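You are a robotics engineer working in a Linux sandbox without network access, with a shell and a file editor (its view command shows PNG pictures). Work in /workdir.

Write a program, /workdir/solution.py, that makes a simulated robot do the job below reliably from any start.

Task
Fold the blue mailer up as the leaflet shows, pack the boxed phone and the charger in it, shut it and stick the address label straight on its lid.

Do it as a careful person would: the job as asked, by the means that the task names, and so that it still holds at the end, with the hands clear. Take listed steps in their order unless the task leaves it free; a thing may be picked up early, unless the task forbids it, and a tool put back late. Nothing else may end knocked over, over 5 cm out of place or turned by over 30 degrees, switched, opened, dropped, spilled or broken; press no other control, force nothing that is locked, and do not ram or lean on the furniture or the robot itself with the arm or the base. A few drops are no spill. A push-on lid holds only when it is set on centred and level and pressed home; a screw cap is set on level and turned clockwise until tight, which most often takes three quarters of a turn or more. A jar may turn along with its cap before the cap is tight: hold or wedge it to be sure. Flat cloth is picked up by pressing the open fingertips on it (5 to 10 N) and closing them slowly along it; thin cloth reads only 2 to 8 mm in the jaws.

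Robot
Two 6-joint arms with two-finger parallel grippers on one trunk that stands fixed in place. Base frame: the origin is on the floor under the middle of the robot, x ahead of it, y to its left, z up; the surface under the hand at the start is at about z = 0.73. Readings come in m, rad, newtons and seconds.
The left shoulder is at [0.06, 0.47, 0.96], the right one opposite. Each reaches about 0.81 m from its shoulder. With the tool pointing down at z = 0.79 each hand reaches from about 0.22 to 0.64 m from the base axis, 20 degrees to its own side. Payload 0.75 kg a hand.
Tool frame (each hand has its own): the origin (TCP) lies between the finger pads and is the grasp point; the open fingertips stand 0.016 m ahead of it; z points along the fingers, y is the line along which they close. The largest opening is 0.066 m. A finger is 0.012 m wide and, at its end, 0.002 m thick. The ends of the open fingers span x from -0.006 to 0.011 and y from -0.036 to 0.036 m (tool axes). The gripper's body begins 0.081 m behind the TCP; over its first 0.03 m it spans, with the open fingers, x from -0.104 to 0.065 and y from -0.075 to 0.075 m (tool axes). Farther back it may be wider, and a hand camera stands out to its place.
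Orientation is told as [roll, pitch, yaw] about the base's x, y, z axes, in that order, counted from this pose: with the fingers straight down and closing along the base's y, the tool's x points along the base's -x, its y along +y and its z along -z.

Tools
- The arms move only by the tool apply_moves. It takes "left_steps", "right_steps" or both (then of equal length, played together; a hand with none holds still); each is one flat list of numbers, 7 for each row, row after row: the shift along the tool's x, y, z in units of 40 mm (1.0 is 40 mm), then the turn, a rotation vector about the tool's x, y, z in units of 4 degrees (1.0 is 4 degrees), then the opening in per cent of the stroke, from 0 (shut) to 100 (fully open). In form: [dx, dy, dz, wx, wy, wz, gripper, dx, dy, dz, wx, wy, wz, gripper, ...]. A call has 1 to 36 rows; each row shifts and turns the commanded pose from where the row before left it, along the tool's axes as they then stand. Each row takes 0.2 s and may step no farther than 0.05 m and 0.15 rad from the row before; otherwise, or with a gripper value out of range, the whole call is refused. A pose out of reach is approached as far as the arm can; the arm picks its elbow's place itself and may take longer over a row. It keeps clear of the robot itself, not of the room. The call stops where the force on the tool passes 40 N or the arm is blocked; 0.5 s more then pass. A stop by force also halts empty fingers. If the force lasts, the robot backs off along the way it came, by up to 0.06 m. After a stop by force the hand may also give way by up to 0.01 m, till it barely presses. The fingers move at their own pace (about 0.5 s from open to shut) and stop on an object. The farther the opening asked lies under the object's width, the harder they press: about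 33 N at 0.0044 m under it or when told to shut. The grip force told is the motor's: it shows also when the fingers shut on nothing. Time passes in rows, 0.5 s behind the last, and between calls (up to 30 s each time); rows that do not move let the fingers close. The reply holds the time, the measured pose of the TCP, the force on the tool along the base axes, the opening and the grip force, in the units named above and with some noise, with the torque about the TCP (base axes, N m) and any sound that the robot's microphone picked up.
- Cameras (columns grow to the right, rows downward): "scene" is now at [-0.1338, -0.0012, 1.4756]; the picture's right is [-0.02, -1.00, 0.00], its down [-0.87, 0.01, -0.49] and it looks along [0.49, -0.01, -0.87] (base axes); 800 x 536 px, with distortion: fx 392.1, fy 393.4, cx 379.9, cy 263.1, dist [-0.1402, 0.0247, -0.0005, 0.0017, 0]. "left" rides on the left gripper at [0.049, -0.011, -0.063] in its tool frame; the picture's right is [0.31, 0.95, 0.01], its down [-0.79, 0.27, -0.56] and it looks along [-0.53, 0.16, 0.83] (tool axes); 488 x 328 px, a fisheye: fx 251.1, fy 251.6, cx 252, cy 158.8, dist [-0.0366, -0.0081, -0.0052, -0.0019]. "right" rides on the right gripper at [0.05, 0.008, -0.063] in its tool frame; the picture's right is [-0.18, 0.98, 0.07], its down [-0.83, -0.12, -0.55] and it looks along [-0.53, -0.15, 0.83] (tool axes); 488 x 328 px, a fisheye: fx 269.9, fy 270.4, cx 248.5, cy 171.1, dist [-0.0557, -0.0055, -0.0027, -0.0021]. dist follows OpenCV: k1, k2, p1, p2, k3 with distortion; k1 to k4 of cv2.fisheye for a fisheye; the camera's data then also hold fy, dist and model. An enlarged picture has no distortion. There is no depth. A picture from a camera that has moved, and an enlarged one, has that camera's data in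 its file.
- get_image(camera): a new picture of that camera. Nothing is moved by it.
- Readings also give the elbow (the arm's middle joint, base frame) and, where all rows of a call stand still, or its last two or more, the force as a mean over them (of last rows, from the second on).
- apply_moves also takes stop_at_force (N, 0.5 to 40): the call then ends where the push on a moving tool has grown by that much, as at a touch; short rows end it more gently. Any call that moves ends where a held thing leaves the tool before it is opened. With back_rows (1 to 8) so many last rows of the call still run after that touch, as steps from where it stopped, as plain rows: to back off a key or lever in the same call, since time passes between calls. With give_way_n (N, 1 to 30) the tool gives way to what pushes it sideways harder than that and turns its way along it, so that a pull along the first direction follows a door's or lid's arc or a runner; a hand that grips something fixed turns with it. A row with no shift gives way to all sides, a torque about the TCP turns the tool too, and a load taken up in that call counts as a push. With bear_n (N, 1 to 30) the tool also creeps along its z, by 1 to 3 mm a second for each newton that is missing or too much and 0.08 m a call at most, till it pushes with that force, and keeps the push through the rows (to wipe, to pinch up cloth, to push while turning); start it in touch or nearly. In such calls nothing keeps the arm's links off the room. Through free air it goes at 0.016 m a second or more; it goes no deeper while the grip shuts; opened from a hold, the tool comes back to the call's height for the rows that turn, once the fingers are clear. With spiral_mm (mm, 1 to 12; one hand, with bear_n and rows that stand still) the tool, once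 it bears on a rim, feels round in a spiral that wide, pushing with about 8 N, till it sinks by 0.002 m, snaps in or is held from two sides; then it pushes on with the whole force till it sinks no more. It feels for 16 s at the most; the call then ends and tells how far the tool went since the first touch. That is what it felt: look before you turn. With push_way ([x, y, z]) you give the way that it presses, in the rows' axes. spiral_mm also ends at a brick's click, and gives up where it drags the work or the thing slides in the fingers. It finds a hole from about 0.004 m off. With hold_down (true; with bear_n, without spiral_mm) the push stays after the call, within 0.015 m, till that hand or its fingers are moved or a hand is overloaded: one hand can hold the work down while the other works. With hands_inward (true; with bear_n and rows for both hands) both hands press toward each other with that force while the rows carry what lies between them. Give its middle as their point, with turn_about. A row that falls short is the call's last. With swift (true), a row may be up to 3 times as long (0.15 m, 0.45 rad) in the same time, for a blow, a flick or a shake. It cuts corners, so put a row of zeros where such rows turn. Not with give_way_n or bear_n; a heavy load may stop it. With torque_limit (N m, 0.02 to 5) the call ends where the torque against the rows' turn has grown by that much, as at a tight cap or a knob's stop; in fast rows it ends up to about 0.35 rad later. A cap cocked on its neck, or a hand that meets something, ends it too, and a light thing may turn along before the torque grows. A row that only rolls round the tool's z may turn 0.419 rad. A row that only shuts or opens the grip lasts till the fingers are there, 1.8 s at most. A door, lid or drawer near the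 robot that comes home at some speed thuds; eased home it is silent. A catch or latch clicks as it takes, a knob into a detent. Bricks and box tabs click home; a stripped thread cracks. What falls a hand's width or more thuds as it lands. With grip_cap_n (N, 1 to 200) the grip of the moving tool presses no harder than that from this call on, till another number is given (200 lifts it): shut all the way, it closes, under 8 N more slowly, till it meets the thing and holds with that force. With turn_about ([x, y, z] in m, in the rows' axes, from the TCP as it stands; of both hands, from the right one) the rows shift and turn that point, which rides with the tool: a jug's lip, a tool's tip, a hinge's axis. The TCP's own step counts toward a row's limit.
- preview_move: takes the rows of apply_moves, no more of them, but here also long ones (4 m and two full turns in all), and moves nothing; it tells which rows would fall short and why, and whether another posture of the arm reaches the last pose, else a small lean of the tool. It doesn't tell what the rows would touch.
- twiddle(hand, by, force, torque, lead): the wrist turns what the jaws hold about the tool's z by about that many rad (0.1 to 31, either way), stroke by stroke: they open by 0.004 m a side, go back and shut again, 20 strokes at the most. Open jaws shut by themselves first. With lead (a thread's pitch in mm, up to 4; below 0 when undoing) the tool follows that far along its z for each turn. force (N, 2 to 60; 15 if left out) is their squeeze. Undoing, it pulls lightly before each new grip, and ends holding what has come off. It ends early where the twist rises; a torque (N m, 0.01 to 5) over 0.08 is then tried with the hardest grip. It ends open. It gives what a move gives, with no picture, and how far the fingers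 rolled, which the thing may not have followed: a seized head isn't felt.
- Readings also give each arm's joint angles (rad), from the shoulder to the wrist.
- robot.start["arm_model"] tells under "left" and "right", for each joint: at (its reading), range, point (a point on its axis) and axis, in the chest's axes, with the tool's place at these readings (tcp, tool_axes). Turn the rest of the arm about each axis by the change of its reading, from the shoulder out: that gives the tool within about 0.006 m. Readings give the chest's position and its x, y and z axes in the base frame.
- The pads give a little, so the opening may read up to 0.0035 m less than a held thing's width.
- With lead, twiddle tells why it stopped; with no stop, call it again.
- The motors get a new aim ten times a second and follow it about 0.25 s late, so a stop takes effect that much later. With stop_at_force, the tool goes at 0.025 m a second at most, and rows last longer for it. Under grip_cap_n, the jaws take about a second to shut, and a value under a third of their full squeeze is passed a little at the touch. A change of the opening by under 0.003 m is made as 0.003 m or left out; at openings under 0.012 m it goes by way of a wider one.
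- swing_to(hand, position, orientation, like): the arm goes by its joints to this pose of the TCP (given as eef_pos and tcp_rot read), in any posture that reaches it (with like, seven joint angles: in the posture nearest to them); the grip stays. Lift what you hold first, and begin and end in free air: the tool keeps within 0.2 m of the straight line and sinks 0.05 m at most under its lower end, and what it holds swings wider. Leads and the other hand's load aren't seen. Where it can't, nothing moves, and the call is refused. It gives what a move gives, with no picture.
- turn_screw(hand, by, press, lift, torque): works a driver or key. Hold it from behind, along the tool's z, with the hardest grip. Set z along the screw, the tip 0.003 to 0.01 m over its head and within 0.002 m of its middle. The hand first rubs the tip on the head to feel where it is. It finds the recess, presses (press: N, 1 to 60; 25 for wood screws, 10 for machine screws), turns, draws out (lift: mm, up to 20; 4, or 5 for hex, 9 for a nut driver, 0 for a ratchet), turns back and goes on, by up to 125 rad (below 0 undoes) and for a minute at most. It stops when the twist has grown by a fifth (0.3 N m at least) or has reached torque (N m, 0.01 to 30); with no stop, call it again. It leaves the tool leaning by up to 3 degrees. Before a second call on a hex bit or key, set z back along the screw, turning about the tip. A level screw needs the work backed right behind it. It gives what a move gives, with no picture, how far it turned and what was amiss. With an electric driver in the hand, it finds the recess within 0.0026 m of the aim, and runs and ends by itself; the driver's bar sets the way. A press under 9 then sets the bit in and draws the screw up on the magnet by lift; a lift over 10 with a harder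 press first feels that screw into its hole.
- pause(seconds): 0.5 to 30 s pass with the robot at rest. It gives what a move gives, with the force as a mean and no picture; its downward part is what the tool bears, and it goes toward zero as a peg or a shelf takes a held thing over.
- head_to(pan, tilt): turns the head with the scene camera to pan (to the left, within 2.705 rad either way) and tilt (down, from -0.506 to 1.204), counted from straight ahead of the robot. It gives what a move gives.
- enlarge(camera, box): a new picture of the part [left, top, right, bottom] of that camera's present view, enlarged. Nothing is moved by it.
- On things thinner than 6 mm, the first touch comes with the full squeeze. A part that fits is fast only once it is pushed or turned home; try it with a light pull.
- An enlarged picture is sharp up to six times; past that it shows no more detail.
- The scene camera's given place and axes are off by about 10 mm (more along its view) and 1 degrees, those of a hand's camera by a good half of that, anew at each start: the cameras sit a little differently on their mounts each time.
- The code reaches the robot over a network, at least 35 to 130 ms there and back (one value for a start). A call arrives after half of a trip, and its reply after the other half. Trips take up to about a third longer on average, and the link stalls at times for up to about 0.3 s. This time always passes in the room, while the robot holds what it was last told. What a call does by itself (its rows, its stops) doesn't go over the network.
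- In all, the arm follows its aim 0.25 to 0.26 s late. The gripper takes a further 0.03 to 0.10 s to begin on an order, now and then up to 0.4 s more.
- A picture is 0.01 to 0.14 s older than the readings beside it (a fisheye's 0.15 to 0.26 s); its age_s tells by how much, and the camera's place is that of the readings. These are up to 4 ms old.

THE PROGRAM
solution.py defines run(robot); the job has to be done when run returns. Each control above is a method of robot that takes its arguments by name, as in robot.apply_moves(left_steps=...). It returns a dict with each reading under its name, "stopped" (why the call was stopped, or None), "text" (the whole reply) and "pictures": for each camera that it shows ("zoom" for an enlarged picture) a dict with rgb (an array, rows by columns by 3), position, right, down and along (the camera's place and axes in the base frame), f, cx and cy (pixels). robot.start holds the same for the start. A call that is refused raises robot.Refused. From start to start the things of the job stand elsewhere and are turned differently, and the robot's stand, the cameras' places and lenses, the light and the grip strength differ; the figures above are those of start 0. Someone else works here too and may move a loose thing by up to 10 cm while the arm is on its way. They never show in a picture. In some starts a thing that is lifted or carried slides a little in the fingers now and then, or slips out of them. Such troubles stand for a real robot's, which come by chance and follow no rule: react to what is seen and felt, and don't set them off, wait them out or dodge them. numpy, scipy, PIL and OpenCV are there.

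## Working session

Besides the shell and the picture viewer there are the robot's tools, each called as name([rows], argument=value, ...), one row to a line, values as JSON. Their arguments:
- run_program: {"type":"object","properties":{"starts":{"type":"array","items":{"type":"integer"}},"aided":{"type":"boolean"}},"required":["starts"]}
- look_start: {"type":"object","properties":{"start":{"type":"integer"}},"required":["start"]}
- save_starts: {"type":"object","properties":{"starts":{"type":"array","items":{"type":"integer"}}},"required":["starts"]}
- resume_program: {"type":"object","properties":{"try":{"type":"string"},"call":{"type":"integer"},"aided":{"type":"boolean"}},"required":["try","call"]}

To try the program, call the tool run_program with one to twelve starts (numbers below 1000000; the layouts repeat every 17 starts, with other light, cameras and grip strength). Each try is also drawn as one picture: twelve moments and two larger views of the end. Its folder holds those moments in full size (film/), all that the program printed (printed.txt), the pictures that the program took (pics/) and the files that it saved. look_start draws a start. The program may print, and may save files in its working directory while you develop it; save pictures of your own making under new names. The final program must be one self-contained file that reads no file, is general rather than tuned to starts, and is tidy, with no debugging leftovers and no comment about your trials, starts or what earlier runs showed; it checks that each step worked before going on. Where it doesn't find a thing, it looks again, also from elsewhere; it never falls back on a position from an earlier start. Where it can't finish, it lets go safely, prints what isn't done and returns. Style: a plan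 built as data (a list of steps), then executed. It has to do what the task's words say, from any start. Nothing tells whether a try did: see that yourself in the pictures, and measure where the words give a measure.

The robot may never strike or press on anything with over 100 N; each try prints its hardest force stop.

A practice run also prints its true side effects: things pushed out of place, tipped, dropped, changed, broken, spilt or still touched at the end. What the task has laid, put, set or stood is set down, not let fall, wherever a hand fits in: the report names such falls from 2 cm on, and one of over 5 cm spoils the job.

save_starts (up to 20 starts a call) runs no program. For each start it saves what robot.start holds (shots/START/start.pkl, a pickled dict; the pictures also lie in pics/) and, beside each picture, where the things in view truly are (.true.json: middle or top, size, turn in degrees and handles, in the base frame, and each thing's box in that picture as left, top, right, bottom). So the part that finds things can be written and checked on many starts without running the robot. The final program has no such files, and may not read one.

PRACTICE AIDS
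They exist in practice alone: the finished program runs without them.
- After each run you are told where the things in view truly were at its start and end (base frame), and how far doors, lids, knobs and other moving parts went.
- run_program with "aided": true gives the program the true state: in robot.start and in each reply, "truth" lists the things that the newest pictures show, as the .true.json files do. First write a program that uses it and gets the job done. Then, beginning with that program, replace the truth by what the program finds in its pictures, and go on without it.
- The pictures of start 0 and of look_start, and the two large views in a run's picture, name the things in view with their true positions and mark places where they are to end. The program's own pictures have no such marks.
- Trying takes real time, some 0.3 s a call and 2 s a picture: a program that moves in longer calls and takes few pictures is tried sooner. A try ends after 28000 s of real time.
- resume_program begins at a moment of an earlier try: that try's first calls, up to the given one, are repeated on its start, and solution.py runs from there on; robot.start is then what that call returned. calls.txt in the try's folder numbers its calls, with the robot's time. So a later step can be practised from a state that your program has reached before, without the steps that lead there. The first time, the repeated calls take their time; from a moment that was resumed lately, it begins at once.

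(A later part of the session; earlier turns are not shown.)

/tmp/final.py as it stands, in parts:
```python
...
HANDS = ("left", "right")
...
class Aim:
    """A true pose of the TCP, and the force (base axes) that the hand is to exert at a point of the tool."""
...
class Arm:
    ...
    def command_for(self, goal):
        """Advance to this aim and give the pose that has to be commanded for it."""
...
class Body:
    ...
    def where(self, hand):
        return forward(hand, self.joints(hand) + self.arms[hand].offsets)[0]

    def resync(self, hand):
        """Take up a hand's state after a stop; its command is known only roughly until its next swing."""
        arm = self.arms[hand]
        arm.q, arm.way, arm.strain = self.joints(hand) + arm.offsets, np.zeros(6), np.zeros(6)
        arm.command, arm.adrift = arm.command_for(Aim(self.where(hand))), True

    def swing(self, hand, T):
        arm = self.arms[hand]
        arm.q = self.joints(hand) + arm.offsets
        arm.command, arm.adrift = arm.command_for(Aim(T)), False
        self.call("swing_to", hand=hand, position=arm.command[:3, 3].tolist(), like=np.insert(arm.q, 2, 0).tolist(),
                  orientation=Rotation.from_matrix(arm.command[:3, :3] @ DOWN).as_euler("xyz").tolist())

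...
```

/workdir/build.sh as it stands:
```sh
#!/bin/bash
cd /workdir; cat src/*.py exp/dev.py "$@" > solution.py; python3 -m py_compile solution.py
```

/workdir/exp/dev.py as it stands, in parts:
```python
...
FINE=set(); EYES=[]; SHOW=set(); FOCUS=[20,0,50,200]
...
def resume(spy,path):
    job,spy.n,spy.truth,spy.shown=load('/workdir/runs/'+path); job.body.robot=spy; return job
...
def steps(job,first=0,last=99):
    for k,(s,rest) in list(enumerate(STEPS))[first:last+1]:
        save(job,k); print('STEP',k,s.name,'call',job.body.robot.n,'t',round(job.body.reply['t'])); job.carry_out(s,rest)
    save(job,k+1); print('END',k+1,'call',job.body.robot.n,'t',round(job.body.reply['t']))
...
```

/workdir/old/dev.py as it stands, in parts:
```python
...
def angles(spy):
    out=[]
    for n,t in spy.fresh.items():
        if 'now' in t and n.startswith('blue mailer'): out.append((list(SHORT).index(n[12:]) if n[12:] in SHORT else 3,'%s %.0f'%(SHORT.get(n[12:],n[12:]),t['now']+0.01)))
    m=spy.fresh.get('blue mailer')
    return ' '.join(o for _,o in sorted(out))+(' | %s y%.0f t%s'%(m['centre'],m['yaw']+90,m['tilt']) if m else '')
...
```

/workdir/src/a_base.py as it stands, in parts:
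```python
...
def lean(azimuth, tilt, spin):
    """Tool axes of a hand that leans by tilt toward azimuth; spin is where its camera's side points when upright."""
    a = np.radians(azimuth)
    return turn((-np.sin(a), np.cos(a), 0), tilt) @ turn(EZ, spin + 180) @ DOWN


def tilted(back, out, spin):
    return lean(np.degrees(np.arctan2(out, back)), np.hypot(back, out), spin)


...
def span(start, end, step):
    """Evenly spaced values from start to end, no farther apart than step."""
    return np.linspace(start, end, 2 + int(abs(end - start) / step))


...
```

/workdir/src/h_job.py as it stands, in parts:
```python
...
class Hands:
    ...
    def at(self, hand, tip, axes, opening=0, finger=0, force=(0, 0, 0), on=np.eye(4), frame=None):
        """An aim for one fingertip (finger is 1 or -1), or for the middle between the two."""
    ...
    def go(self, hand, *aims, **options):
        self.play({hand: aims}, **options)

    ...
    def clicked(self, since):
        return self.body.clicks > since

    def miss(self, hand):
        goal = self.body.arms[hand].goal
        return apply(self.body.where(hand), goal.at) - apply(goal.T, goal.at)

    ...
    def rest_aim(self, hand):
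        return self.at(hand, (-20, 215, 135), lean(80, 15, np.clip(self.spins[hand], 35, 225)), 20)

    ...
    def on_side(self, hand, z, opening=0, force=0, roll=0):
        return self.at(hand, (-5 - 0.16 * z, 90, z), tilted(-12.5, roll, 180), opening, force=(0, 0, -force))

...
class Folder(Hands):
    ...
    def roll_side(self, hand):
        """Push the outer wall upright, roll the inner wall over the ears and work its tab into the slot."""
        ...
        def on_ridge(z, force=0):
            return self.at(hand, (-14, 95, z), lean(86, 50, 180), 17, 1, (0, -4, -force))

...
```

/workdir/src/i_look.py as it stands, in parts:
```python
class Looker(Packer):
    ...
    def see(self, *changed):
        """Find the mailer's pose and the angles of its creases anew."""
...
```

```bash
cd /workdir && grep -h "STOP" runs/0[6-9]*/out.txt | sed 's/STOP [0-9]*//; s/row [0-9]*/row N/; s/[0-9.]* N\b/X N/g' | sort | uniq -c | sort -rn | cut -c1-220 | head; for f in $(grep -l "STOP" runs/0[7-9]*/out.txt | tail -12); do echo "== $f"; grep -A4 "STOP" $f | grep -v "park |$" | cut -c1-120 | head -6; done
```

```text
     31     stopped in rowX N (left hand): the held thing left the tool; the commanded pose is now the measured one
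      8     stopped in rowX N (right hand): the force on the tool passed its limit at X N (the readings are from after the stop); the commanded pose is now the measured one
      7     stopped in rowX N (left hand): the force on the tool passed its limit at X N (the readings are from after the stop); the commanded pose is now the measured one
      5     stopped in rowX N (right hand): the held thing left the tool; the commanded pose is now the measured one
      4     stopped in rowX N (left hand): the arm was blocked; the commanded pose is now the measured one
      4     stopped in rowX N (left hand): the arm was blocked (arm near the robot's body); the commanded pose is now the measured one
      1     stopped in rowX N (right hand): the force on the tool passed its limit at X N (the readings are from after the stop); the commanded pose is now the measured on
      1     stopped in rowX N (right hand): the arm was blocked; the commanded pose is now the measured one
== runs/085_start81/out.txt
   STOP 388 stopped in row 8 (left hand): the held thing left the tool; the commanded pose is now the measured one
#389 shut_lid L[-11 20 103] e[0 0 -1] F[-4 6 6] g28.1 | L43 T139 box(359 -25 721 y2 t0) ph(358 -22 731 y92 t0) ch(359 -1
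#390 shut_lid L[-22 20 80] e[0 0 1] F[1 -5 5] g28.1 | L64
#391 shut_lid R[-3 -45 101] e[0 0 3] F[1 1 1] g0.0 |
#392 shut_lid R[-9 -45 88] e[-2 0 -2] F[1 0 3] g0.0 |
== runs/085_start83/out.txt
   STOP 119 stopped in row 12 (left hand): the held thing left the tool; the commanded pose is now the measured one
#120 crease_front L[36 111 191] e[0 1 -3] F[3 -1 -4] g0.0 | B55 L4 lw3
#121 crease_front L[107 110 132] e[3 1 -3] F[-4 1 2] g0.0 |
#122 let_go R[-76 -59 69] e[-1 -1 -3] F[3 3 -3] g0.0 |
#123 crease_front L[124 109 98] e[0 0 -3] F[-3 1 3] g0.0 | B52 box(377 -1 735 y3 t5)
== runs/085_start91/out.txt
   STOP 314 stopped in row 14 (left hand): the force on the tool passed its limit at 40 N (the readings are from after t
#314 roll_side L[-9 85 63] e[1 -3 -17] F[2 -1 4] g6.8 | lt94 li85
roll and lock the left side wall: stopped in row 14 (left hand): the force on the tool passed its limit at 40 N (the rea
#315 release L[-7 85 64] e[0 -2 2] F[1 -2 1] g21.1 | F89 box(369 -17 733 y-1 t0)
#316 release L[-18 92 131] e[-1 -1 -1] F[1 1 -3] g21.3 |
--
== runs/090_start114/out.txt
   STOP 386 stopped in row 9 (left hand): the held thing left the tool; the commanded pose is now the measured one
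#386 shut_lid L[-11 20 108] e[0 0 4] F[-1 1 1] g27.6 | T134 box(332 86 736 y6 t0) ph(333 82 746 y96 t0)
#387 shut_lid L[-26 19 77] e[-4 -1 -2] F[-3 -1 8] g27.8 | L70
#388 shut_lid R[-4 -44 98] e[0 1 0] F[2 1 1] g0.0 |
#389 shut_lid R[-11 -45 84] e[-4 0 -7] F[1 0 1] g0.0 |
== runs/090_start115/out.txt
   STOP 392 stopped in row 8 (left hand): the held thing left the tool; the commanded pose is now the measured one
#393 shut_lid L[-11 20 103] e[-1 0 -1] F[-5 8 9] g28.6 | L45 T137 box(341 8 721 y5 t0) ph(344 4 731 y95 t0) ch(344 10 74
#394 shut_lid L[-22 19 78] e[0 -1 0] F[-1 -2 8] g28.9 | L67
#395 shut_lid R[-2 -46 97] e[1 -1 -2] F[1 1 1] g0.0 |
#396 shut_lid R[-9 -46 85] e[-2 -1 -5] F[1 0 4] g0.0 | L69
== runs/090_start116/out.txt
   STOP 256 stopped in row 5 (right hand): the held thing left the tool; the commanded pose is now the measured one
#256 roll_side R[-8 -82 22] e[0 0 1] F[-1 -2 1] g14.1 | F84 rfe90 rbe90 ro90 rt70 ri107
#257 roll_side R[-8 -93 6] e[-1 -3 -5] F[1 1 2] g24.0 |
#258 roll_side R[-8 -92 8] e[-1 -2 -4] F[2 6 -4] g8.1 | lbe90 ri111 box(372 32 737 y-11 t1)
   TEXT 259 heard: click
--
== runs/090_start117/out.txt
   STOP 347 stopped in row 4 (left hand): the held thing left the tool; the commanded pose is now the measured one
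#347 pick L[-80 343 36] e[0 -1 -4] F[0 0 -1] g10.9 | ch(301 324 738 y-24 t0)
pack the charger: stopped in row 4 (left hand): the held thing left the tool
#348 release L[-78 342 36] e[0 0 0] F[-1 1 -1] g25.0 |
#349 release L[-78 343 104] e[-1 1 -2] F[0 0 -4] g25.0 |
--
== runs/090_start118/out.txt
   STOP 350 stopped in row 9 (left hand): the held thing left the tool; the commanded pose is now the measured one
#350 pack L[32 259 43] e[34 259 -47] F[-2 2 -1] g15.6 | ph(439 284 740 y-48 t0)
pack the boxed phone: stopped in row 9 (left hand): the held thing left the tool
#351 release L[33 256 43] e[0 -1 0] F[1 -2 0] g30.0 |
#352 release L[32 256 112] e[-1 -1 -1] F[0 -1 -4] g30.0 |
--
== runs/090_start119/out.txt
   STOP 394 stopped in row 8 (left hand): the held thing left the tool; the commanded pose is now the measured one
   STOP 395 stopped in row 1 (left hand): the held thing left the tool; the commanded pose is now the measured one
#395 shut_lid L[-11 19 105] e[0 -1 1] F[-2 1 3] g28.4 | L45 T135 box(337 60 732 y4 t0) ph(339 58 742 y-87 t0) ch(342 48 
#396 shut_lid L[-23 18 79] e[-1 -2 0] F[-1 -1 9] g26.2 | L68 T144
#397 shut_lid R[-4 -45 96] e[0 0 -2] F[1 -1 1] g0.0 |
#398 shut_lid R[-10 -45 87] e[-2 0 -4] F[0 -1 5] g0.0 |
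== runs/090_start120/out.txt
   STOP 355 stopped in row 4 (left hand): the held thing left the tool; the commanded pose is now the measured one
#355 pick L[92 411 40] e[0 1 0] F[1 0 0] g20.4 | ph(450 394 741 y-52 t0)
pack the boxed phone: stopped in row 4 (left hand): the held thing left the tool
#356 release L[93 409 40] e[0 0 0] F[0 1 -1] g34.1 |
#357 release L[94 409 109] e[0 0 -1] F[0 -1 -3] g34.1 |
--
== runs/091_start109/out.txt
   STOP 299 stopped in row 2 (right hand): the force on the tool passed its limit at 50 N (the readings are from after t
#299 roll_side R[-15 -62 56] e[-8 28 44] F[1 5 5] g3.7 | F92 rfe130 rbe94 ro72 rt44 ri74 box(368 64 729 y-8 t0)
roll and lock the right side wall: stopped in row 2 (right hand): the force on the tool passed its limit at 50 N (the re
#301 release R[-13 -60 59] e[0 2 3] F[1 0 2] g17.4 | F89 rfe101 rbe86 ro67
#303 release R[-31 -72 119] e[-1 -3 -5] F[0 2 -3] g18.0 | F84 rfe95 rt47 ri60
--
== runs/092_start109/out.txt
   STOP 283 stopped in row 20 (right hand): the held thing left the tool; the commanded pose is now the measured one
#283 roll_side R[-8 -82 20] e[1 0 -1] F[2 4 2] g14.9 | rbe89 ro89 rt73 ri99
#284 roll_side R[-8 -90 8] e[-1 0 -3] F[0 0 4] g24.5 | rt76 ri95
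#285 roll_side R[-8 -91 7] e[-1 -1 -5] F[0 -1 -3] g8.4 | rt69 ri111
   TEXT 286 heard: click
```

```bash
cd /workdir && ./ed <<'EOF'
sub('h','''        def on_ridge(z, force=0):
            return self.at(hand, (-14, 95, z), lean(86, 50, 180), 17, 1, (0, -4, -force))
''','''        def wedging(out, z, force):
            back = np.interp(out, [12, 30, 50], [-9, 1, 3])
            return self.at(hand, (-8 - z / 8, 95, z), tilted(back, out, 180), 17, 1, (0, -4, -force))
''')
sub('h','''        way = list(map(raising, span(outer, 85, 12)))
        if raising is straddling:  # Its top crease has to be bent farther first.
            way += [on_ridge(57), on_ridge(50), *[on_ridge(48, 20)] * 2, on_ridge(50), on_ridge(55), way[-1]]
        self.go(hand, *way, *map(rolling, span(roll + 25, 175, 13)), step=6)
''','''        self.go(hand, *map(raising, span(outer, 85, 12)), *folding, step=6)
''')
sub('h','''        raising = pushing if roll < 60 else straddling  # A wall that has come undone stays half rolled.
''','''        if roll < 60:
            raising, folding = pushing, map(rolling, span(roll + 25, 175, 13))
        else:  # A wall that has come undone stays half rolled; a finger on its ridge bends the top crease farther.
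            raising, folding = straddling, [wedging(*row) for row in self.RIDGE_HAND]
''')
sub('h','''
    def prise_wing(self):''','''
    # Astride the ridge of a half rolled wall: the hand's lean outward, its outer fingertip's height and its push.
    RIDGE_HAND = ((50, 57, 0), (50, 50, 0), (50, 47, 22), (35, 44, 22), (25, 39, 18), (18, 32, 12), (12, 20, 5))

    def prise_wing(self):''')
EOF
grep -n "def tilted" -A5 src/a_base.py; grep -n "def lean" -A5 src/a_base.py
cat > exp/r.py <<'EOF'
def main(robot):
    job=resume(robot,'104_start123/ck_r1.pkl')
    FOCUS[:]=[0,-80,40,130]
    FINE.add('roll_side'); EYES.append('right')
    job.roll_side('right')
EOF
./build.sh exp/truth.py exp/r.py
```

```text
108:def tilted(back, out, spin):
109-    return lean(np.degrees(np.arctan2(out, back)), np.hypot(back, out), spin)
110-
111-
112-def attitude(T):
113-    """The hand's lean, as a level rotation vector, and its spin."""
102:def lean(azimuth, tilt, spin):
103-    """Tool axes of a hand that leans by tilt toward azimuth; spin is where its camera's side points when upright."""
104-    a = np.radians(azimuth)
105-    return turn((-np.sin(a), np.cos(a), 0), tilt) @ turn(EZ, spin + 180) @ DOWN
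106-
107-
```

resume_program(try="104_start123", call=304, aided=true)

```text
start 123: the program ran to its end; ended at 908 s after 111 calls; force stops 0; side effects: post box is still touched; post box left back ear is still touched; picture: runs/106_start123/film.png
truly, at the start (base frame, m): blue mailer middle [0.355, -0.042, 0.727], turned -88.0 degrees; boxed phone middle [0.532, 0.398, 0.734], turned 56.0 degrees; blue mailer inside top [0.359, -0.042, 0.728], turned -88.0 degrees; charger middle [0.443, 0.217, 0.734], turned -104.0 degrees; address label middle [0.49, -0.326, 0.801], turned -93.0 degrees; blue mailer right outer wall middle [0.36, -0.165, 0.727], turned to -0.0 degrees (shut 90.0, open 0.0); blue mailer right front ear middle [0.28, -0.158, 0.727], turned to -0.0 degrees (shut 90.0, open 0.0); blue mailer right wall top middle [0.361, -0.198, 0.727], turned to -0.0 degrees (shut 90.0, open 0.0); blue mailer front wall middle [0.275, -0.045, 0.727], turned to 0.0 degrees (shut 90.0, open 0.0); blue mailer right inner wall middle [0.363, -0.23, 0.727], turned to -0.0 degrees (shut 90.0, open 0.0); blue mailer right back ear middle [0.439, -0.151, 0.727], turned to 0.0 degrees (shut 90.0, open 0.0); blue mailer back wall middle [0.436, -0.039, 0.727], turned to -0.0 degrees (shut 90.0, open 0.0); blue mailer left inner wall middle [0.348, 0.146, 0.727], turned to -0.0 degrees (shut 90.0, open 0.0); blue mailer left wall top middle [0.349, 0.114, 0.727], turned to -0.0 degrees (shut 90.0, open 0.0); blue mailer right lid wing middle [0.52, -0.139, 0.727], turned to 0.0 degrees (shut 90.0, open 0.0); blue mailer left front ear middle [0.271, 0.067, 0.727], turned to -0.0 degrees (shut 90.0, open 0.0)
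truly, at the end (base frame, m): blue mailer middle [0.363, 0.038, 0.727], turned -100.0 degrees; boxed phone middle [0.532, 0.398, 0.734], turned 56.0 degrees; blue mailer inside top [0.367, 0.037, 0.729], turned -100.0 degrees; charger middle [0.541, 0.249, 0.734], turned -103.0 degrees; address label middle [0.49, -0.326, 0.801], turned -93.0 degrees; blue mailer left back ear middle [0.41, 0.121, 0.756], turned to 89.6 degrees (shut 90.0, open 0.0); blue mailer left front ear middle [0.349, 0.132, 0.757], turned to 89.1 degrees (shut 90.0, open 0.0); blue mailer left outer wall middle [0.386, 0.159, 0.727], turned to 0.9 degrees (shut 90.0, open 0.0); blue mailer right inner wall middle [0.345, -0.061, 0.786], turned to 71.7 degrees (shut 90.0, open 0.0); blue mailer right wall top middle [0.34, -0.089, 0.777], turned to 45.1 degrees (shut 90.0, open 0.0); blue mailer left wall top middle [0.392, 0.191, 0.728], turned to 0.2 degrees (shut 90.0, open 0.0); blue mailer right front ear middle [0.316, -0.044, 0.757], turned to 93.0 degrees (shut 90.0, open 0.0); blue mailer right outer wall middle [0.343, -0.072, 0.75], turned to 52.1 degrees (shut 90.0, open 0.0); blue mailer right back ear middle [0.377, -0.056, 0.756], turned to 89.0 degrees (shut 90.0, open 0.0); blue mailer left inner wall middle [0.398, 0.223, 0.729], turned to -0.0 degrees (shut 90.0, open 0.0); blue mailer back wall middle [0.416, 0.028, 0.757], turned to 86.5 degrees (shut 90.0, open 0.0)
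truly, parts that move: blue mailer right outer wall turns from 90 (shut) to 0 (open) degrees: -0 at the start, -0 to 90.6 on the way, 52.1 at the end; blue mailer right front ear turns from 90 (shut) to 0 (open) degrees: -0 at the start, -0 to 93.6 on the way, 93 at the end; blue mailer right wall top turns from 90 (shut) to 0 (open) degrees: -0 at the start, -0 to 86.1 on the way, 45.1 at the end; blue mailer front wall turns from 90 (shut) to 0 (open) degrees: 0 at the start, 0 to 85.2 on the way, 85.1 at the end; blue mailer right inner wall turns from 90 (shut) to 0 (open) degrees: -0 at the start, -0 to 112.3 on the way, 71.7 at the end; blue mailer right back ear turns from 90 (shut) to 0 (open) degrees: 0 at the start, 0 to 97.2 on the way, 89 at the end; blue mailer back wall turns from 90 (shut) to 0 (open) degrees: -0 at the start, -0 to 87.1 on the way, 86.5 at the end; blue mailer left inner wall turns from 90 (shut) to 0 (open) degrees: -0 at the start, -0 to -0 on the way, -0 at the end
```

```bash
cd /workdir && grep -v "park |$\|clamp_ears\|pinch_wing\|release" runs/106_start123/out.txt | cut -c1-130 | head -36
```

```text
#307 _trace R[-11 -179 81] e[-1 0 -1] F[0 2 2] g62.2 |
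#310 _trace R[-13 -130 32] e[1 -1 0] F[-1 -3 2] g62.2 |
#313 _trace R[-11 -122 41] e[3 1 4] F[1 -1 -2] g62.2 | ro56
#316 _trace R[-12 -114 46] e[2 2 4] F[-1 -1 -3] g58.2 | ro66 box(364 38 727 y-10 t0)
#319 _trace R[-14 -108 48] e[0 0 2] F[-3 -5 1] g52.5 | ro75
#322 _trace R[-14 -98 50] e[0 1 2] F[-3 -6 3] g49.6 | ro86
#325 _trace R[-17 -94 57] e[-2 1 0] F[0 0 1] g14.9 | rbe96 ro90
#328 _trace R[-15 -93 51] e[-1 2 1] F[-3 -7 3] g16.0 | rt38 ri88
#331 _trace R[-15 -95 47] e[-1 0 0] F[-2 -2 29] g16.8 | rfe89 rbe89 ro88 rt72 ri83
#334 _trace R[-15 -95 46] e[-2 0 2] F[-4 -12 28] g14.5 | rt86 ri79
#337 _trace R[-18 -95 31] e[-5 0 -8] F[-1 2 10] g18.1 | rt75 ri92
   STOP 338 stopped in row 2 (right hand): the held thing left the tool; the commanded pose is now the measured one
#340 _trace R[-17 -96 24] e[-5 -1 -8] F[0 0 3] g16.4 | ri96
#343 _trace R[-14 -96 15] e[-3 -1 -5] F[-3 -7 3] g16.0 | ro89 rt71 ri102
#346 _trace R[-10 -90 17] e[-2 0 -3] F[-2 -5 2] g22.3 | rt68 ri104
#349 _trace R[-9 -92 5] e[-2 -2 -6] F[-2 -5 2] g25.2 | ri106
#352 _trace R[-8 -91 7] e[-1 -1 -5] F[0 1 -4] g8.4 | ri112 box(365 38 729 y-10 t1)
#355 _trace R[-12 -92 5] e[-5 -2 -11] F[-5 -11 15] g12.8 | box(364 39 727 y-11 t0)
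#358 _trace R[-13 -91 5] e[-5 -1 -11] F[-4 -9 15] g12.8 |
#361 _trace R[-13 -91 5] e[-5 -1 -11] F[-3 -9 14] g12.8 |
#364 _trace R[-13 -90 4] e[-5 0 -12] F[4 13 8] g8.4 |
#367 _trace R[-13 -93 5] e[-6 -3 -11] F[-5 -13 16] g12.6 |
#370 _trace R[-14 -92 5] e[-6 -2 -11] F[-5 -13 16] g12.6 |
#373 _trace R[-14 -92 5] e[-6 -2 -11] F[-5 -11 16] g12.6 |
#376 _trace R[-13 -90 4] e[-5 0 -12] F[4 11 9] g8.4 |
#379 _trace R[-14 -92 5] e[-6 -2 -11] F[-6 -12 14] g13.0 |
#382 _trace R[-14 -92 5] e[-6 -2 -11] F[-4 -12 16] g13.0 |
#385 _trace R[-14 -92 5] e[-6 -2 -11] F[-4 -12 14] g13.0 |
#388 _trace R[-13 -90 4] e[-6 0 -12] F[3 14 8] g8.4 |
#391 _trace R[-13 -93 5] e[-6 -3 -11] F[-4 -11 15] g12.6 | box(362 38 727 y-11 t0)
#394 _trace R[-13 -93 5] e[-6 -3 -11] F[-4 -12 15] g12.6 |
#397 _trace R[-13 -93 5] e[-6 -3 -11] F[-3 -11 15] g12.6 |
#400 _trace R[-13 -90 4] e[-5 0 -12] F[3 11 8] g8.4 |
#405 _trace R[-10 -89 79] e[0 -1 -1] F[2 4 -2] g2.7 |
#408 _trace R[-11 -91 63] e[-1 -2 -4] F[0 2 2] g2.7 | ri74
#409 bear R[-10 -89 63] e[0 0 -1] F[0 -1 20] g2.5 | rfe93 ro54
```

```bash
cd /workdir && ./ed <<'EOF'
sub('h','''        clicks = self.body.clicks
        for roll''','''        clicks, z = self.body.clicks, 12 - min(0, 1000 * self.miss(hand)[2])
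        for roll''')
sub('h','''self.on_side(hand, 12, roll=roll)''','''self.on_side(hand, z, roll=roll)''')
EOF
cat > exp/r.py <<'EOF'
def main(robot):
    job=resume(robot,'104_start123/ck_r1.pkl')
    job.roll_side('right')
EOF
./build.sh exp/truth.py exp/r.py
```

```text
(no output)
```

resume_program(try="104_start123", call=304, aided=true)

```text
start 123: the program ran to its end; ended at 886 s after 15 calls; force stops 0; side effects: post box is still touched; post box left back ear is still touched; picture: runs/107_start123/film.png
truly, at the start (base frame, m): blue mailer middle [0.355, -0.042, 0.727], turned -88.0 degrees; boxed phone middle [0.532, 0.398, 0.734], turned 56.0 degrees; blue mailer inside top [0.359, -0.042, 0.728], turned -88.0 degrees; charger middle [0.443, 0.217, 0.734], turned -104.0 degrees; address label middle [0.49, -0.326, 0.801], turned -93.0 degrees; blue mailer right outer wall middle [0.36, -0.165, 0.727], turned to -0.0 degrees (shut 90.0, open 0.0); blue mailer right front ear middle [0.28, -0.158, 0.727], turned to -0.0 degrees (shut 90.0, open 0.0); blue mailer right wall top middle [0.361, -0.198, 0.727], turned to -0.0 degrees (shut 90.0, open 0.0); blue mailer front wall middle [0.275, -0.045, 0.727], turned to 0.0 degrees (shut 90.0, open 0.0); blue mailer right inner wall middle [0.363, -0.23, 0.727], turned to -0.0 degrees (shut 90.0, open 0.0); blue mailer right back ear middle [0.439, -0.151, 0.727], turned to 0.0 degrees (shut 90.0, open 0.0); blue mailer back wall middle [0.436, -0.039, 0.727], turned to -0.0 degrees (shut 90.0, open 0.0); blue mailer left inner wall middle [0.348, 0.146, 0.727], turned to -0.0 degrees (shut 90.0, open 0.0); blue mailer left wall top middle [0.349, 0.114, 0.727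], turned to -0.0 degrees (shut 90.0, open 0.0); blue mailer right lid wing middle [0.52, -0.139, 0.727], turned to 0.0 degrees (shut 90.0, open 0.0); blue mailer left front ear middle [0.271, 0.067, 0.727], turned to -0.0 degrees (shut 90.0, open 0.0)
truly, at the end (base frame, m): blue mailer middle [0.364, 0.036, 0.727], turned -100.0 degrees; boxed phone middle [0.532, 0.398, 0.734], turned 56.0 degrees; blue mailer inside top [0.368, 0.036, 0.729], turned -100.0 degrees; charger middle [0.541, 0.249, 0.734], turned -103.0 degrees; address label middle [0.49, -0.326, 0.801], turned -93.0 degrees; blue mailer left back ear middle [0.41, 0.12, 0.756], turned to 88.9 degrees (shut 90.0, open 0.0); blue mailer left front ear middle [0.35, 0.13, 0.756], turned to 89.3 degrees (shut 90.0, open 0.0); blue mailer left outer wall middle [0.385, 0.158, 0.727], turned to 0.9 degrees (shut 90.0, open 0.0); blue mailer right wall top middle [0.349, -0.053, 0.786], turned to 93.1 degrees (shut 90.0, open 0.0); blue mailer left wall top middle [0.391, 0.19, 0.728], turned to 0.2 degrees (shut 90.0, open 0.0); blue mailer right inner wall middle [0.35, -0.049, 0.757], turned to 86.2 degrees (shut 90.0, open 0.0); blue mailer right outer wall middle [0.349, -0.056, 0.757], turned to 89.6 degrees (shut 90.0, open 0.0); blue mailer right front ear middle [0.32, -0.047, 0.756], turned to 89.9 degrees (shut 90.0, open 0.0); blue mailer right back ear middle [0.38, -0.058, 0.756], turned to 89.8 degrees (shut 90.0, open 0.0); blue mailer left inner wall middle [0.396, 0.221, 0.729], turned to -0.0 degrees (shut 90.0, open 0.0); blue mailer back wall middle [0.417, 0.027, 0.757], turned to 86.6 degrees (shut 90.0, open 0.0)
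truly, parts that move: blue mailer right outer wall turns from 90 (shut) to 0 (open) degrees: -0 at the start, -0 to 90.2 on the way, 89.6 at the end; blue mailer right front ear turns from 90 (shut) to 0 (open) degrees: -0 at the start, -0 to 93.5 on the way, 89.9 at the end; blue mailer right wall top turns from 90 (shut) to 0 (open) degrees: -0 at the start, -0 to 94.4 on the way, 93.1 at the end; blue mailer front wall turns from 90 (shut) to 0 (open) degrees: 0 at the start, 0 to 88 on the way, 88 at the end; blue mailer right inner wall turns from 90 (shut) to 0 (open) degrees: -0 at the start, -0 to 111.7 on the way, 86.2 at the end; blue mailer right back ear turns from 90 (shut) to 0 (open) degrees: 0 at the start, 0 to 90 on the way, 89.8 at the end; blue mailer back wall turns from 90 (shut) to 0 (open) degrees: -0 at the start, -0 to 87.1 on the way, 86.6 at the end; blue mailer left inner wall turns from 90 (shut) to 0 (open) degrees: -0 at the start, -0 to -0 on the way, -0 at the end
```

```bash
cd /workdir && grep -v "park |$\|clamp_ears\|pinch_wing" runs/107_start123/out.txt | cut -c1-130 | head -20
```

```text
#305 roll_side R[-13 -130 32] e[1 0 0] F[-2 -3 2] g62.2 |
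   STOP 306 stopped in row 32 (right hand): the held thing left the tool; the commanded pose is now the measured one
#306 roll_side R[-16 -97 17] e[-5 -2 -3] F[2 5 -2] g17.4 | rfe89 ro90 rt70 ri106 box(366 38 727 y-10 t0)
#307 roll_side R[-6 -89 10] e[0 1 -1] F[-2 -6 2] g24.6 | ri102
#308 roll_side R[-6 -89 14] e[1 1 1] F[0 0 -5] g8.2 | ri112 box(367 39 729 y-9 t1)
#309 roll_side R[-11 -92 8] e[-4 -2 -8] F[3 12 8] g8.2 | ri110 box(363 37 727 y-11 t0)
#310 roll_side R[-12 -91 6] e[-5 -1 -10] F[3 12 7] g8.2 | rt72 ri108
#311 roll_side R[-13 -93 5] e[-5 -3 -11] F[3 11 7] g8.2 | rt78 ri102
   TEXT 312 heard: click
#312 roll_side R[-12 -93 4] e[-5 -3 -12] F[3 12 6] g8.2 | rt81 ri99
#313 release R[-4 -87 22] e[1 3 5] F[0 0 -2] g24.1 | F88 rt79
#314 release R[-20 -89 90] e[1 1 5] F[-1 -1 -3] g24.1 |
#315 roll_side R[-10 -90 68] e[0 -1 1] F[1 2 2] g1.3 |
#316 bear R[-10 -90 62] e[0 -2 -2] F[1 2 16] g0.8 | rt94 ri86
#317 bear R[-10 -90 62] e[0 -2 -1] F[-1 0 17] g1.1 |
#318 bear R[-10 -90 62] e[0 -1 1] F[-1 -1 18] g1.1 |
#319 roll_side R[-7 -89 87] e[3 0 7] F[1 2 -2] g1.3 |
```

```bash
cd /workdir && ./ed <<'EOF'
sub('h','''        for _ in range(4):
            caught = self.clicked(clicks)
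            self.go(hand, *[self.on_side(hand, 16, 0''','''        for _ in range(5):
            caught = self.clicked(clicks)
            self.go(hand, *[self.on_side(hand, z + 4, 0''')
EOF
cat > exp/r.py <<'EOF'
def main(robot):
    job=resume(robot,'096_start123/ck_12.pkl'); robot.n=257
    job.body.reply=robot.start
    for h in HANDS: job.body.resync(h)
    a=job.body.arms['left']; a.command=a.command_for(Aim(job.body.where('left'),(0,0,-12)))
    job.body.swing('right',job.rest_aim('right').T)
    job.see('right outer')
    job.angles['back']=90
    steps(job,12,23)
EOF
./build.sh exp/truth.py exp/r.py
```

```text
(no output)
```

resume_program(try="095_start123", call=257, aided=true)

```text
start 123: the program ran to its end; ended at 1534 s after 312 calls; force stops 1, the hardest at 44 N; side effects: none; picture: runs/108_start123/film.png
truly, at the start (base frame, m): blue mailer middle [0.355, -0.042, 0.727], turned -88.0 degrees; boxed phone middle [0.532, 0.398, 0.734], turned 56.0 degrees; blue mailer inside top [0.359, -0.042, 0.728], turned -88.0 degrees; charger middle [0.443, 0.217, 0.734], turned -104.0 degrees; address label middle [0.49, -0.326, 0.801], turned -93.0 degrees; blue mailer right outer wall middle [0.36, -0.165, 0.727], turned to -0.0 degrees (shut 90.0, open 0.0); blue mailer right front ear middle [0.28, -0.158, 0.727], turned to -0.0 degrees (shut 90.0, open 0.0); blue mailer right wall top middle [0.361, -0.198, 0.727], turned to -0.0 degrees (shut 90.0, open 0.0); blue mailer front wall middle [0.275, -0.045, 0.727], turned to 0.0 degrees (shut 90.0, open 0.0); blue mailer right inner wall middle [0.363, -0.23, 0.727], turned to -0.0 degrees (shut 90.0, open 0.0); blue mailer right back ear middle [0.439, -0.151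, 0.727], turned to 0.0 degrees (shut 90.0, open 0.0); blue mailer back wall middle [0.436, -0.039, 0.727], turned to -0.0 degrees (shut 90.0, open 0.0); blue mailer left inner wall middle [0.348, 0.146, 0.727], turned to -0.0 degrees (shut 90.0, open 0.0); blue mailer left wall top middle [0.349, 0.114, 0.727], turned to -0.0 degrees (shut 90.0, open 0.0); blue mailer right lid wing middle [0.52, -0.139, 0.727], turned to 0.0 degrees (shut 90.0, open 0.0); blue mailer left front ear middle [0.271, 0.067, 0.727], turned to -0.0 degrees (shut 90.0, open 0.0)
truly, at the end (base frame, m): blue mailer middle [0.334, 0.064, 0.727], turned -87.0 degrees; blue mailer inside top [0.338, 0.065, 0.728], turned -87.0 degrees; charger middle [0.335, 0.053, 0.754], turned -89.0 degrees; address label middle [0.34, 0.047, 0.786], turned -86.0 degrees; blue mailer left wall top middle [0.329, 0.154, 0.786], turned to 94.7 degrees (shut 90.0, open 0.0); blue mailer right wall top middle [0.339, -0.026, 0.786], turned to 92.0 degrees (shut 90.0, open 0.0); blue mailer left outer wall middle [0.329, 0.158, 0.757], turned to 89.6 degrees (shut 90.0, open 0.0); blue mailer right outer wall middle [0.339, -0.029, 0.757], turned to 89.5 degrees (shut 90.0, open 0.0); blue mailer left front ear middle [0.3, 0.153, 0.755], turned to 89.4 degrees (shut 90.0, open 0.0); blue mailer right front ear middle [0.31, -0.027, 0.755], turned to 89.4 degrees (shut 90.0, open 0.0); blue mailer left lid wing middle [0.331, 0.147, 0.762], turned to 89.0 degrees (shut 90.0, open 0.0); blue mailer left inner wall middle [0.329, 0.151, 0.757], turned to 84.6 degrees (shut 90.0, open 0.0); blue mailer right inner wall middle [0.339, -0.022, 0.757], turned to 87.3 degrees (shut 90.0, open 0.0); blue mailer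 right lid wing middle [0.34, -0.017, 0.762], turned to 92.4 degrees (shut 90.0, open 0.0); blue mailer lid middle [0.335, 0.064, 0.784], turned to 91.4 degrees (shut 90.0, open 0.0); blue mailer front wall middle [0.282, 0.061, 0.756], turned to 89.3 degrees (shut 90.0, open 0.0)
truly, parts that move: blue mailer right outer wall turns from 90 (shut) to 0 (open) degrees: -0 at the start, -0 to 90.5 on the way, 89.5 at the end; blue mailer right front ear turns from 90 (shut) to 0 (open) degrees: -0 at the start, -0 to 93.8 on the way, 89.4 at the end; blue mailer right wall top turns from 90 (shut) to 0 (open) degrees: -0 at the start, -0 to 94.3 on the way, 92 at the end; blue mailer front wall turns from 90 (shut) to 0 (open) degrees: 0 at the start, 0 to 89.8 on the way, 89.3 at the end; blue mailer right inner wall turns from 90 (shut) to 0 (open) degrees: -0 at the start, -0 to 119.5 on the way, 87.3 at the end; blue mailer right back ear turns from 90 (shut) to 0 (open) degrees: 0 at the start, 0 to 93.4 on the way, 89.5 at the end; blue mailer back wall turns from 90 (shut) to 0 (open) degrees: -0 at the start, -0 to 92.7 on the way, 91.1 at the end; blue mailer left inner wall turns from 90 (shut) to 0 (open) degrees: -0 at the start, -0 to 110.3 on the way, 84.6 at the end
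```

```bash
cd /workdir && grep "roll_side\|^[a-zA-Z]\|STOP\|TEXT" runs/108_start123/out.txt | cut -c1-130 | head -80
```

```text
STEP 12 roll and lock the right side wall call 259 t 731
#260 roll_side R[-19 -183 34] e[1 -1 -1] F[-2 -2 2] g0.0 | rfe88 ro40
#262 roll_side R[-10 -83 19] e[-2 -1 -2] F[2 8 -2] g14.7 | rfe91 rbe91 ro90 rt65 ri113
#263 roll_side R[-10 -93 6] e[-3 -3 -5] F[-2 -4 3] g23.9 | rt63
#264 roll_side R[-10 -91 14] e[-2 -1 -3] F[1 5 -6] g8.4 | lo3 ri118 box(365 35 731 y-9 t3)
#265 roll_side R[-14 -92 4] e[-6 -2 -17] F[4 15 1] g8.4 | lo1 box(363 35 727 y-10 t0)
#266 roll_side R[-14 -92 4] e[-5 -2 -17] F[5 17 2] g8.4 | lfe90
#267 roll_side R[-14 -92 4] e[-6 -2 -17] F[6 17 2] g8.4 | lbe89
#268 roll_side R[-13 -93 4] e[-5 -3 -17] F[5 15 3] g8.4 | rt61
#269 roll_side R[-14 -92 4] e[-5 -2 -17] F[4 15 3] g8.4 |
#272 roll_side R[-11 -91 66] e[-1 -2 -1] F[2 3 2] g2.9 | ro50 rt38 ri80
#274 roll_side R[-8 -88 82] e[2 0 2] F[0 0 -3] g2.9 | rt35 ri71
roll and lock the right side wall: the tab hasn't clicked home
#296 roll_side R[-13 -131 32] e[1 -1 0] F[-3 -3 2] g62.2 |
   STOP 297 stopped in row 31 (right hand): the held thing left the tool; the commanded pose is now the measured one
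#298 roll_side R[-13 -96 16] e[-2 -1 -4] F[-3 -7 5] g16.4 | rbe89 ro90 rt60 ri112 box(367 35 727 y-8 t0)
#299 roll_side R[-8 -91 6] e[-1 -1 -5] F[-2 -3 2] g22.7 | ri114 box(369 34 727 y-7 t0)
#300 roll_side R[-10 -91 13] e[-2 -1 -4] F[0 3 -6] g8.4 | lbe88 ri120 box(368 34 731 y-8 t2)
#301 roll_side R[-16 -92 4] e[-7 -2 -17] F[3 13 6] g8.2 | rt64 ri116 box(365 34 727 y-9 t0)
#302 roll_side R[-15 -93 4] e[-7 -3 -17] F[3 12 6] g8.2 | lfe89 rt62 ri118
#303 roll_side R[-15 -93 4] e[-7 -3 -17] F[4 13 5] g8.2 |
#304 roll_side R[-16 -93 4] e[-8 -3 -17] F[2 12 7] g8.2 |
#305 roll_side R[-16 -93 4] e[-8 -3 -17] F[2 13 6] g8.2 | rt60
#308 roll_side R[-11 -89 65] e[-1 -1 -2] F[1 2 2] g1.5 | ro49 rt39 ri81
#310 roll_side R[-10 -89 80] e[0 0 0] F[-1 -2 -3] g1.5 | rt36 ri71
roll and lock the right side wall: the tab hasn't clicked home
#333 roll_side R[-14 -130 32] e[0 0 -1] F[-2 -3 2] g61.7 |
   STOP 334 stopped in row 22 (right hand): the held thing left the tool; the commanded pose is now the measured one
   STOP 335 stopped in row 4 (right hand): the force on the tool passed its limit at 44 N (the readings are from after the stop); 
#335 roll_side R[-12 -94 47] e[-2 1 27] F[0 -1 0] g14.7 | rfe89 ro89 rt90 ri74 box(371 33 727 y-7 t0)
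roll and lock the right side wall: stopped in row 4 (right hand): the force on the tool passed its limit at 44 N (the readings are
#366 roll_side R[-13 -130 32] e[1 -1 0] F[-2 -4 2] g61.1 |
   STOP 367 stopped in row 32 (right hand): the held thing left the tool; the commanded pose is now the measured one
#367 roll_side R[-12 -97 17] e[-2 -2 -3] F[-2 0 -1] g17.2 | ro90 rt70 ri108 box(365 39 727 y-7 t0)
#368 roll_side R[-7 -91 7] e[0 -1 -4] F[-2 -3 2] g24.1 |
#369 roll_side R[-7 -90 13] e[1 0 -2] F[2 3 -6] g8.2 | ri111 box(365 39 730 y-7 t2)
#370 roll_side R[-12 -92 6] e[-3 -2 -14] F[5 15 6] g8.2 | rt72 ri108 box(362 38 727 y-8 t0)
#371 roll_side R[-13 -92 5] e[-5 -2 -15] F[5 14 5] g8.2 | rt78 ri103
   TEXT 372 heard: click
#372 roll_side R[-13 -92 5] e[-5 -2 -15] F[3 13 5] g8.2 | lbe88 rt80 ri100
#373 roll_side R[-13 -93 4] e[-5 -3 -15] F[5 12 5] g8.2 |
#376 roll_side R[-11 -89 64] e[-1 0 -3] F[-1 0 2] g2.3 |
#378 roll_side R[-8 -90 81] e[2 -1 1] F[-1 -1 -3] g2.1 |
STEP 13 crease the left side wall call 381 t 1065
STEP 14 raise the left side wall call 401 t 1113
STEP 15 roll and lock the left side wall call 407 t 1132
#408 roll_side L[-22 181 35] e[-2 1 -1] F[-3 2 3] g0.0 | lo41
#410 roll_side L[-11 78 25] e[-3 -4 4] F[-2 -4 4] g18.9 | lfe89 lo89 lt89 li75
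#411 roll_side L[-8 84 14] e[-2 -6 3] F[-2 -2 6] g25.2 |
#412 roll_side L[-6 88 14] e[1 -2 2] F[0 -1 -1] g8.2 | lt70 li110 box(365 -27 727 y-1 t0)
   TEXT 413 heard: click
#413 roll_side L[-8 88 12] e[0 -2 -4] F[5 -9 14] g8.4 | lt80 li100
#414 roll_side L[-8 89 10] e[-1 -1 -6] F[6 -8 12] g8.2 | lt83 li98
#417 roll_side L[-10 88 66] e[0 -1 -1] F[1 -1 2] g1.9 |
#421 roll_side L[-10 91 77] e[0 2 -3] F[0 1 -2] g1.9 |
STEP 16 pack the boxed phone call 423 t 1168
STEP 17 pack the charger call 443 t 1213
pack the charger: the charger has been moved
STEP 18 fold the tuck flap call 468 t 1262
STEP 19 fold the right wing call 485 t 1319
STEP 20 fold the left wing call 492 t 1341
STEP 21 shut the lid call 503 t 1373
   STOP 511 stopped in row 8 (left hand): the held thing left the tool; the commanded pose is now the measured one
STEP 22 stick the address label on call 531 t 1439
STEP 23 press the lid home call 559 t 1512
END 24 call 569 t 1534
```

```bash
cd /workdir && ./ed <<'EOF'
sub('h','''        clicks, z = self.body.clicks, 12 - min(0, 1000 * self.miss(hand)[2])
''','''        clicks, z = self.body.clicks, 12 - min(0, 1000 * self.miss(hand)[2])
        if z > 13:  # The fingers need room to creep down as they press.
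            self.go(hand, self.on_side(hand, z, 24), step=3)
''')
sub('h','''        def wedging(out, z, force):
            back = np.interp(out, [12, 30, 50], [-9, 1, 3])
            return self.at(hand, (-8 - z / 8, 95, z), tilted(back, out, 180), 17, 1, (0, -4, -force))
''','''        def wedging(out, z, opening, force):
            back = np.interp(out, [12, 30, 50], [-9, 1, 3])
            return self.at(hand, (-8 - z / 8, 95, z), tilted(back, out, 180), opening, 1, (0, -5, -force))
''')
sub('h','''    # Astride the ridge of a half rolled wall: the hand's lean outward, its outer fingertip's height and its push.
    RIDGE_HAND = ((50, 57, 0), (50, 50, 0), (50, 47, 22), (35, 44, 22), (25, 39, 18), (18, 32, 12), (12, 20, 5))
''','''    # Astride the ridge of a half rolled wall: the hand's lean outward, its height, its opening and its push.
    RIDGE_HAND = ((50, 58, 15, 0), (50, 52, 15, 0), (50, 49, 15, 20), (35, 46, 15, 20), (35, 46, 15, 0),
                  (35, 46, 24, 0), (25, 35, 24, 0), (12, 20, 20, 0))
''')
EOF
cat > exp/r.py <<'EOF'
def main(robot):
    job=resume(robot,'104_start123/ck_r1.pkl')
    steps(job,12,12)
EOF
./build.sh exp/truth.py exp/r.py
```

```text
(no output)
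```

resume_program(try="104_start123", call=304, aided=true)

```text
start 123: the program ran to its end; ended at 994 s after 57 calls; force stops 0; side effects: post box is still touched; post box left back ear is still touched; picture: runs/109_start123/film.png
truly, at the start (base frame, m): blue mailer middle [0.355, -0.042, 0.727], turned -88.0 degrees; boxed phone middle [0.532, 0.398, 0.734], turned 56.0 degrees; blue mailer inside top [0.359, -0.042, 0.728], turned -88.0 degrees; charger middle [0.443, 0.217, 0.734], turned -104.0 degrees; address label middle [0.49, -0.326, 0.801], turned -93.0 degrees; blue mailer right outer wall middle [0.36, -0.165, 0.727], turned to -0.0 degrees (shut 90.0, open 0.0); blue mailer right front ear middle [0.28, -0.158, 0.727], turned to -0.0 degrees (shut 90.0, open 0.0); blue mailer right wall top middle [0.361, -0.198, 0.727], turned to -0.0 degrees (shut 90.0, open 0.0); blue mailer front wall middle [0.275, -0.045, 0.727], turned to 0.0 degrees (shut 90.0, open 0.0); blue mailer right inner wall middle [0.363, -0.23, 0.727], turned to -0.0 degrees (shut 90.0, open 0.0); blue mailer right back ear middle [0.439, -0.151, 0.727], turned to 0.0 degrees (shut 90.0, open 0.0); blue mailer back wall middle [0.436, -0.039, 0.727], turned to -0.0 degrees (shut 90.0, open 0.0); blue mailer left inner wall middle [0.348, 0.146, 0.727], turned to -0.0 degrees (shut 90.0, open 0.0); blue mailer left wall top middle [0.349, 0.114, 0.727], turned to -0.0 degrees (shut 90.0, open 0.0); blue mailer right lid wing middle [0.52, -0.139, 0.727], turned to 0.0 degrees (shut 90.0, open 0.0); blue mailer left front ear middle [0.271, 0.067, 0.727], turned to -0.0 degrees (shut 90.0, open 0.0)
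truly, at the end (base frame, m): blue mailer middle [0.367, 0.037, 0.727], turned -99.0 degrees; boxed phone middle [0.532, 0.398, 0.734], turned 56.0 degrees; blue mailer inside top [0.371, 0.037, 0.729], turned -99.0 degrees; charger middle [0.541, 0.249, 0.734], turned -103.0 degrees; address label middle [0.49, -0.326, 0.801], turned -93.0 degrees; blue mailer left front ear middle [0.352, 0.131, 0.756], turned to 89.1 degrees (shut 90.0, open 0.0); blue mailer left back ear middle [0.411, 0.121, 0.756], turned to 89.6 degrees (shut 90.0, open 0.0); blue mailer left outer wall middle [0.386, 0.159, 0.727], turned to 0.9 degrees (shut 90.0, open 0.0); blue mailer left wall top middle [0.392, 0.191, 0.728], turned to 0.1 degrees (shut 90.0, open 0.0); blue mailer left inner wall middle [0.397, 0.223, 0.728], turned to -0.0 degrees (shut 90.0, open 0.0); blue mailer front wall middle [0.315, 0.045, 0.756], turned to 88.3 degrees (shut 90.0, open 0.0); blue mailer back wall middle [0.419, 0.029, 0.757], turned to 87.3 degrees (shut 90.0, open 0.0); blue mailer left lid wing middle [0.467, 0.126, 0.826], turned to 2.1 degrees (shut 90.0, open 0.0); blue mailer lid middle [0.451, 0.024, 0.825], turned to -35.4 degrees (shut 90.0, open 0.0); blue mailer right wall top middle [0.353, -0.052, 0.786], turned to 86.1 degrees (shut 90.0, open 0.0); blue mailer right lid wing middle [0.433, -0.078, 0.827], turned to 9.1 degrees (shut 90.0, open 0.0)
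truly, parts that move: blue mailer right outer wall turns from 90 (shut) to 0 (open) degrees: -0 at the start, -0 to 90.7 on the way, 89.5 at the end; blue mailer right front ear turns from 90 (shut) to 0 (open) degrees: -0 at the start, -0 to 95.2 on the way, 89.4 at the end; blue mailer right wall top turns from 90 (shut) to 0 (open) degrees: -0 at the start, -0 to 86.1 on the way, 86.1 at the end; blue mailer front wall turns from 90 (shut) to 0 (open) degrees: 0 at the start, 0 to 88.3 on the way, 88.3 at the end; blue mailer right inner wall turns from 90 (shut) to 0 (open) degrees: -0 at the start, -0 to 121.2 on the way, 93.2 at the end; blue mailer right back ear turns from 90 (shut) to 0 (open) degrees: 0 at the start, 0 to 98.7 on the way, 89.4 at the end; blue mailer back wall turns from 90 (shut) to 0 (open) degrees: -0 at the start, -0 to 87.8 on the way, 87.3 at the end; blue mailer left inner wall turns from 90 (shut) to 0 (open) degrees: -0 at the start, -0 to -0 on the way, -0 at the end
```

```bash
cd /workdir && grep "roll_side\|^[a-zA-Z]\|STOP\|TEXT" runs/109_start123/out.txt | cut -c1-130 | head -40
```

```text
STEP 12 roll and lock the right side wall call 304 t 850
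#305 roll_side R[-13 -130 32] e[1 -1 -1] F[-2 -3 2] g62.2 |
   STOP 306 stopped in row 20 (right hand): the held thing left the tool; the commanded pose is now the measured one
#307 roll_side R[-15 -90 19] e[-4 5 -1] F[-2 -4 2] g19.9 | lfe93 lbe93 rfe89 ro89 rt54 ri112 box(362 44 727 y-13 t0)
#308 roll_side R[-11 -91 4] e[-4 -1 -7] F[-3 -4 6] g22.9 | lbe91 rt56 ri119 box(363 41 727 y-12 t0)
#309 roll_side R[-10 -90 16] e[-2 0 -3] F[1 3 -4] g23.1 | lfe90 lbe89 rt54 ri117 box(366 38 727 y-9 t0)
#310 roll_side R[-11 -90 16] e[-3 0 -3] F[0 2 0] g8.2 | rt58 ri121
#311 roll_side R[-12 -91 13] e[-3 -1 -10] F[4 9 14] g8.2 | rt61 ri119
#312 roll_side R[-13 -91 11] e[-4 -1 -12] F[4 13 11] g8.2 | rt63 ri117
#313 roll_side R[-14 -92 8] e[-5 -2 -14] F[4 13 10] g8.2 | box(364 37 727 y-10 t0)
#314 roll_side R[-15 -92 6] e[-7 -2 -17] F[4 14 7] g8.2 | rt65 ri115
#315 roll_side R[-16 -93 5] e[-8 -3 -18] F[3 12 8] g8.2 | rt68 ri112 box(362 36 727 y-11 t0)
#318 roll_side R[-12 -89 63] e[-2 0 -4] F[0 1 6] g1.9 | rfe92 rt40 ri80
#320 roll_side R[-11 -89 74] e[-1 0 -6] F[0 -1 -2] g1.9 | rfe94 rbe92 ri72
roll and lock the right side wall: the tab hasn't clicked home
#343 roll_side R[-12 -130 31] e[2 -1 -2] F[-2 -3 2] g61.5 |
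   STOP 344 stopped in row 34 (right hand): the held thing left the tool; the commanded pose is now the measured one
#345 roll_side R[-13 -90 23] e[-3 5 3] F[-1 -6 2] g19.9 | lfe89 lbe90 rfe89 rbe89 ro89 rt64 ri100 box(370 41 727 y-9 t0)
#346 roll_side R[-9 -88 8] e[-2 2 -3] F[-1 -1 2] g23.1 | rt67 ri108
#347 roll_side R[-8 -88 16] e[0 2 1] F[0 1 -2] g23.1 | rt66
#348 roll_side R[-8 -87 17] e[-1 3 1] F[0 4 0] g8.2 | rt68 ri112 box(369 39 727 y-9 t0)
#349 roll_side R[-10 -89 14] e[-2 1 -5] F[5 10 14] g8.2 | rt70 ri110
#350 roll_side R[-10 -89 12] e[-2 1 -7] F[6 13 11] g8.2 | rt72 ri108
#351 roll_side R[-11 -90 10] e[-3 0 -9] F[5 12 11] g8.2 | rt74 ri107 box(367 37 727 y-9 t0)
#352 roll_side R[-13 -90 8] e[-5 0 -11] F[5 13 9] g8.2 | rt75 ri105 box(365 37 727 y-10 t0)
#353 roll_side R[-14 -91 7] e[-6 -1 -13] F[5 13 8] g8.2 |
#356 roll_side R[-12 -90 64] e[-2 -2 -3] F[-1 2 6] g1.7 | rfe91 rbe91 ro90 ri103 box(367 37 727 y-9 t0)
   TEXT 357 heard: click
#358 roll_side R[-10 -90 80] e[0 -1 0] F[-1 -1 -3] g1.5 | rfe89 rbe89
END 13 call 361 t 994
```

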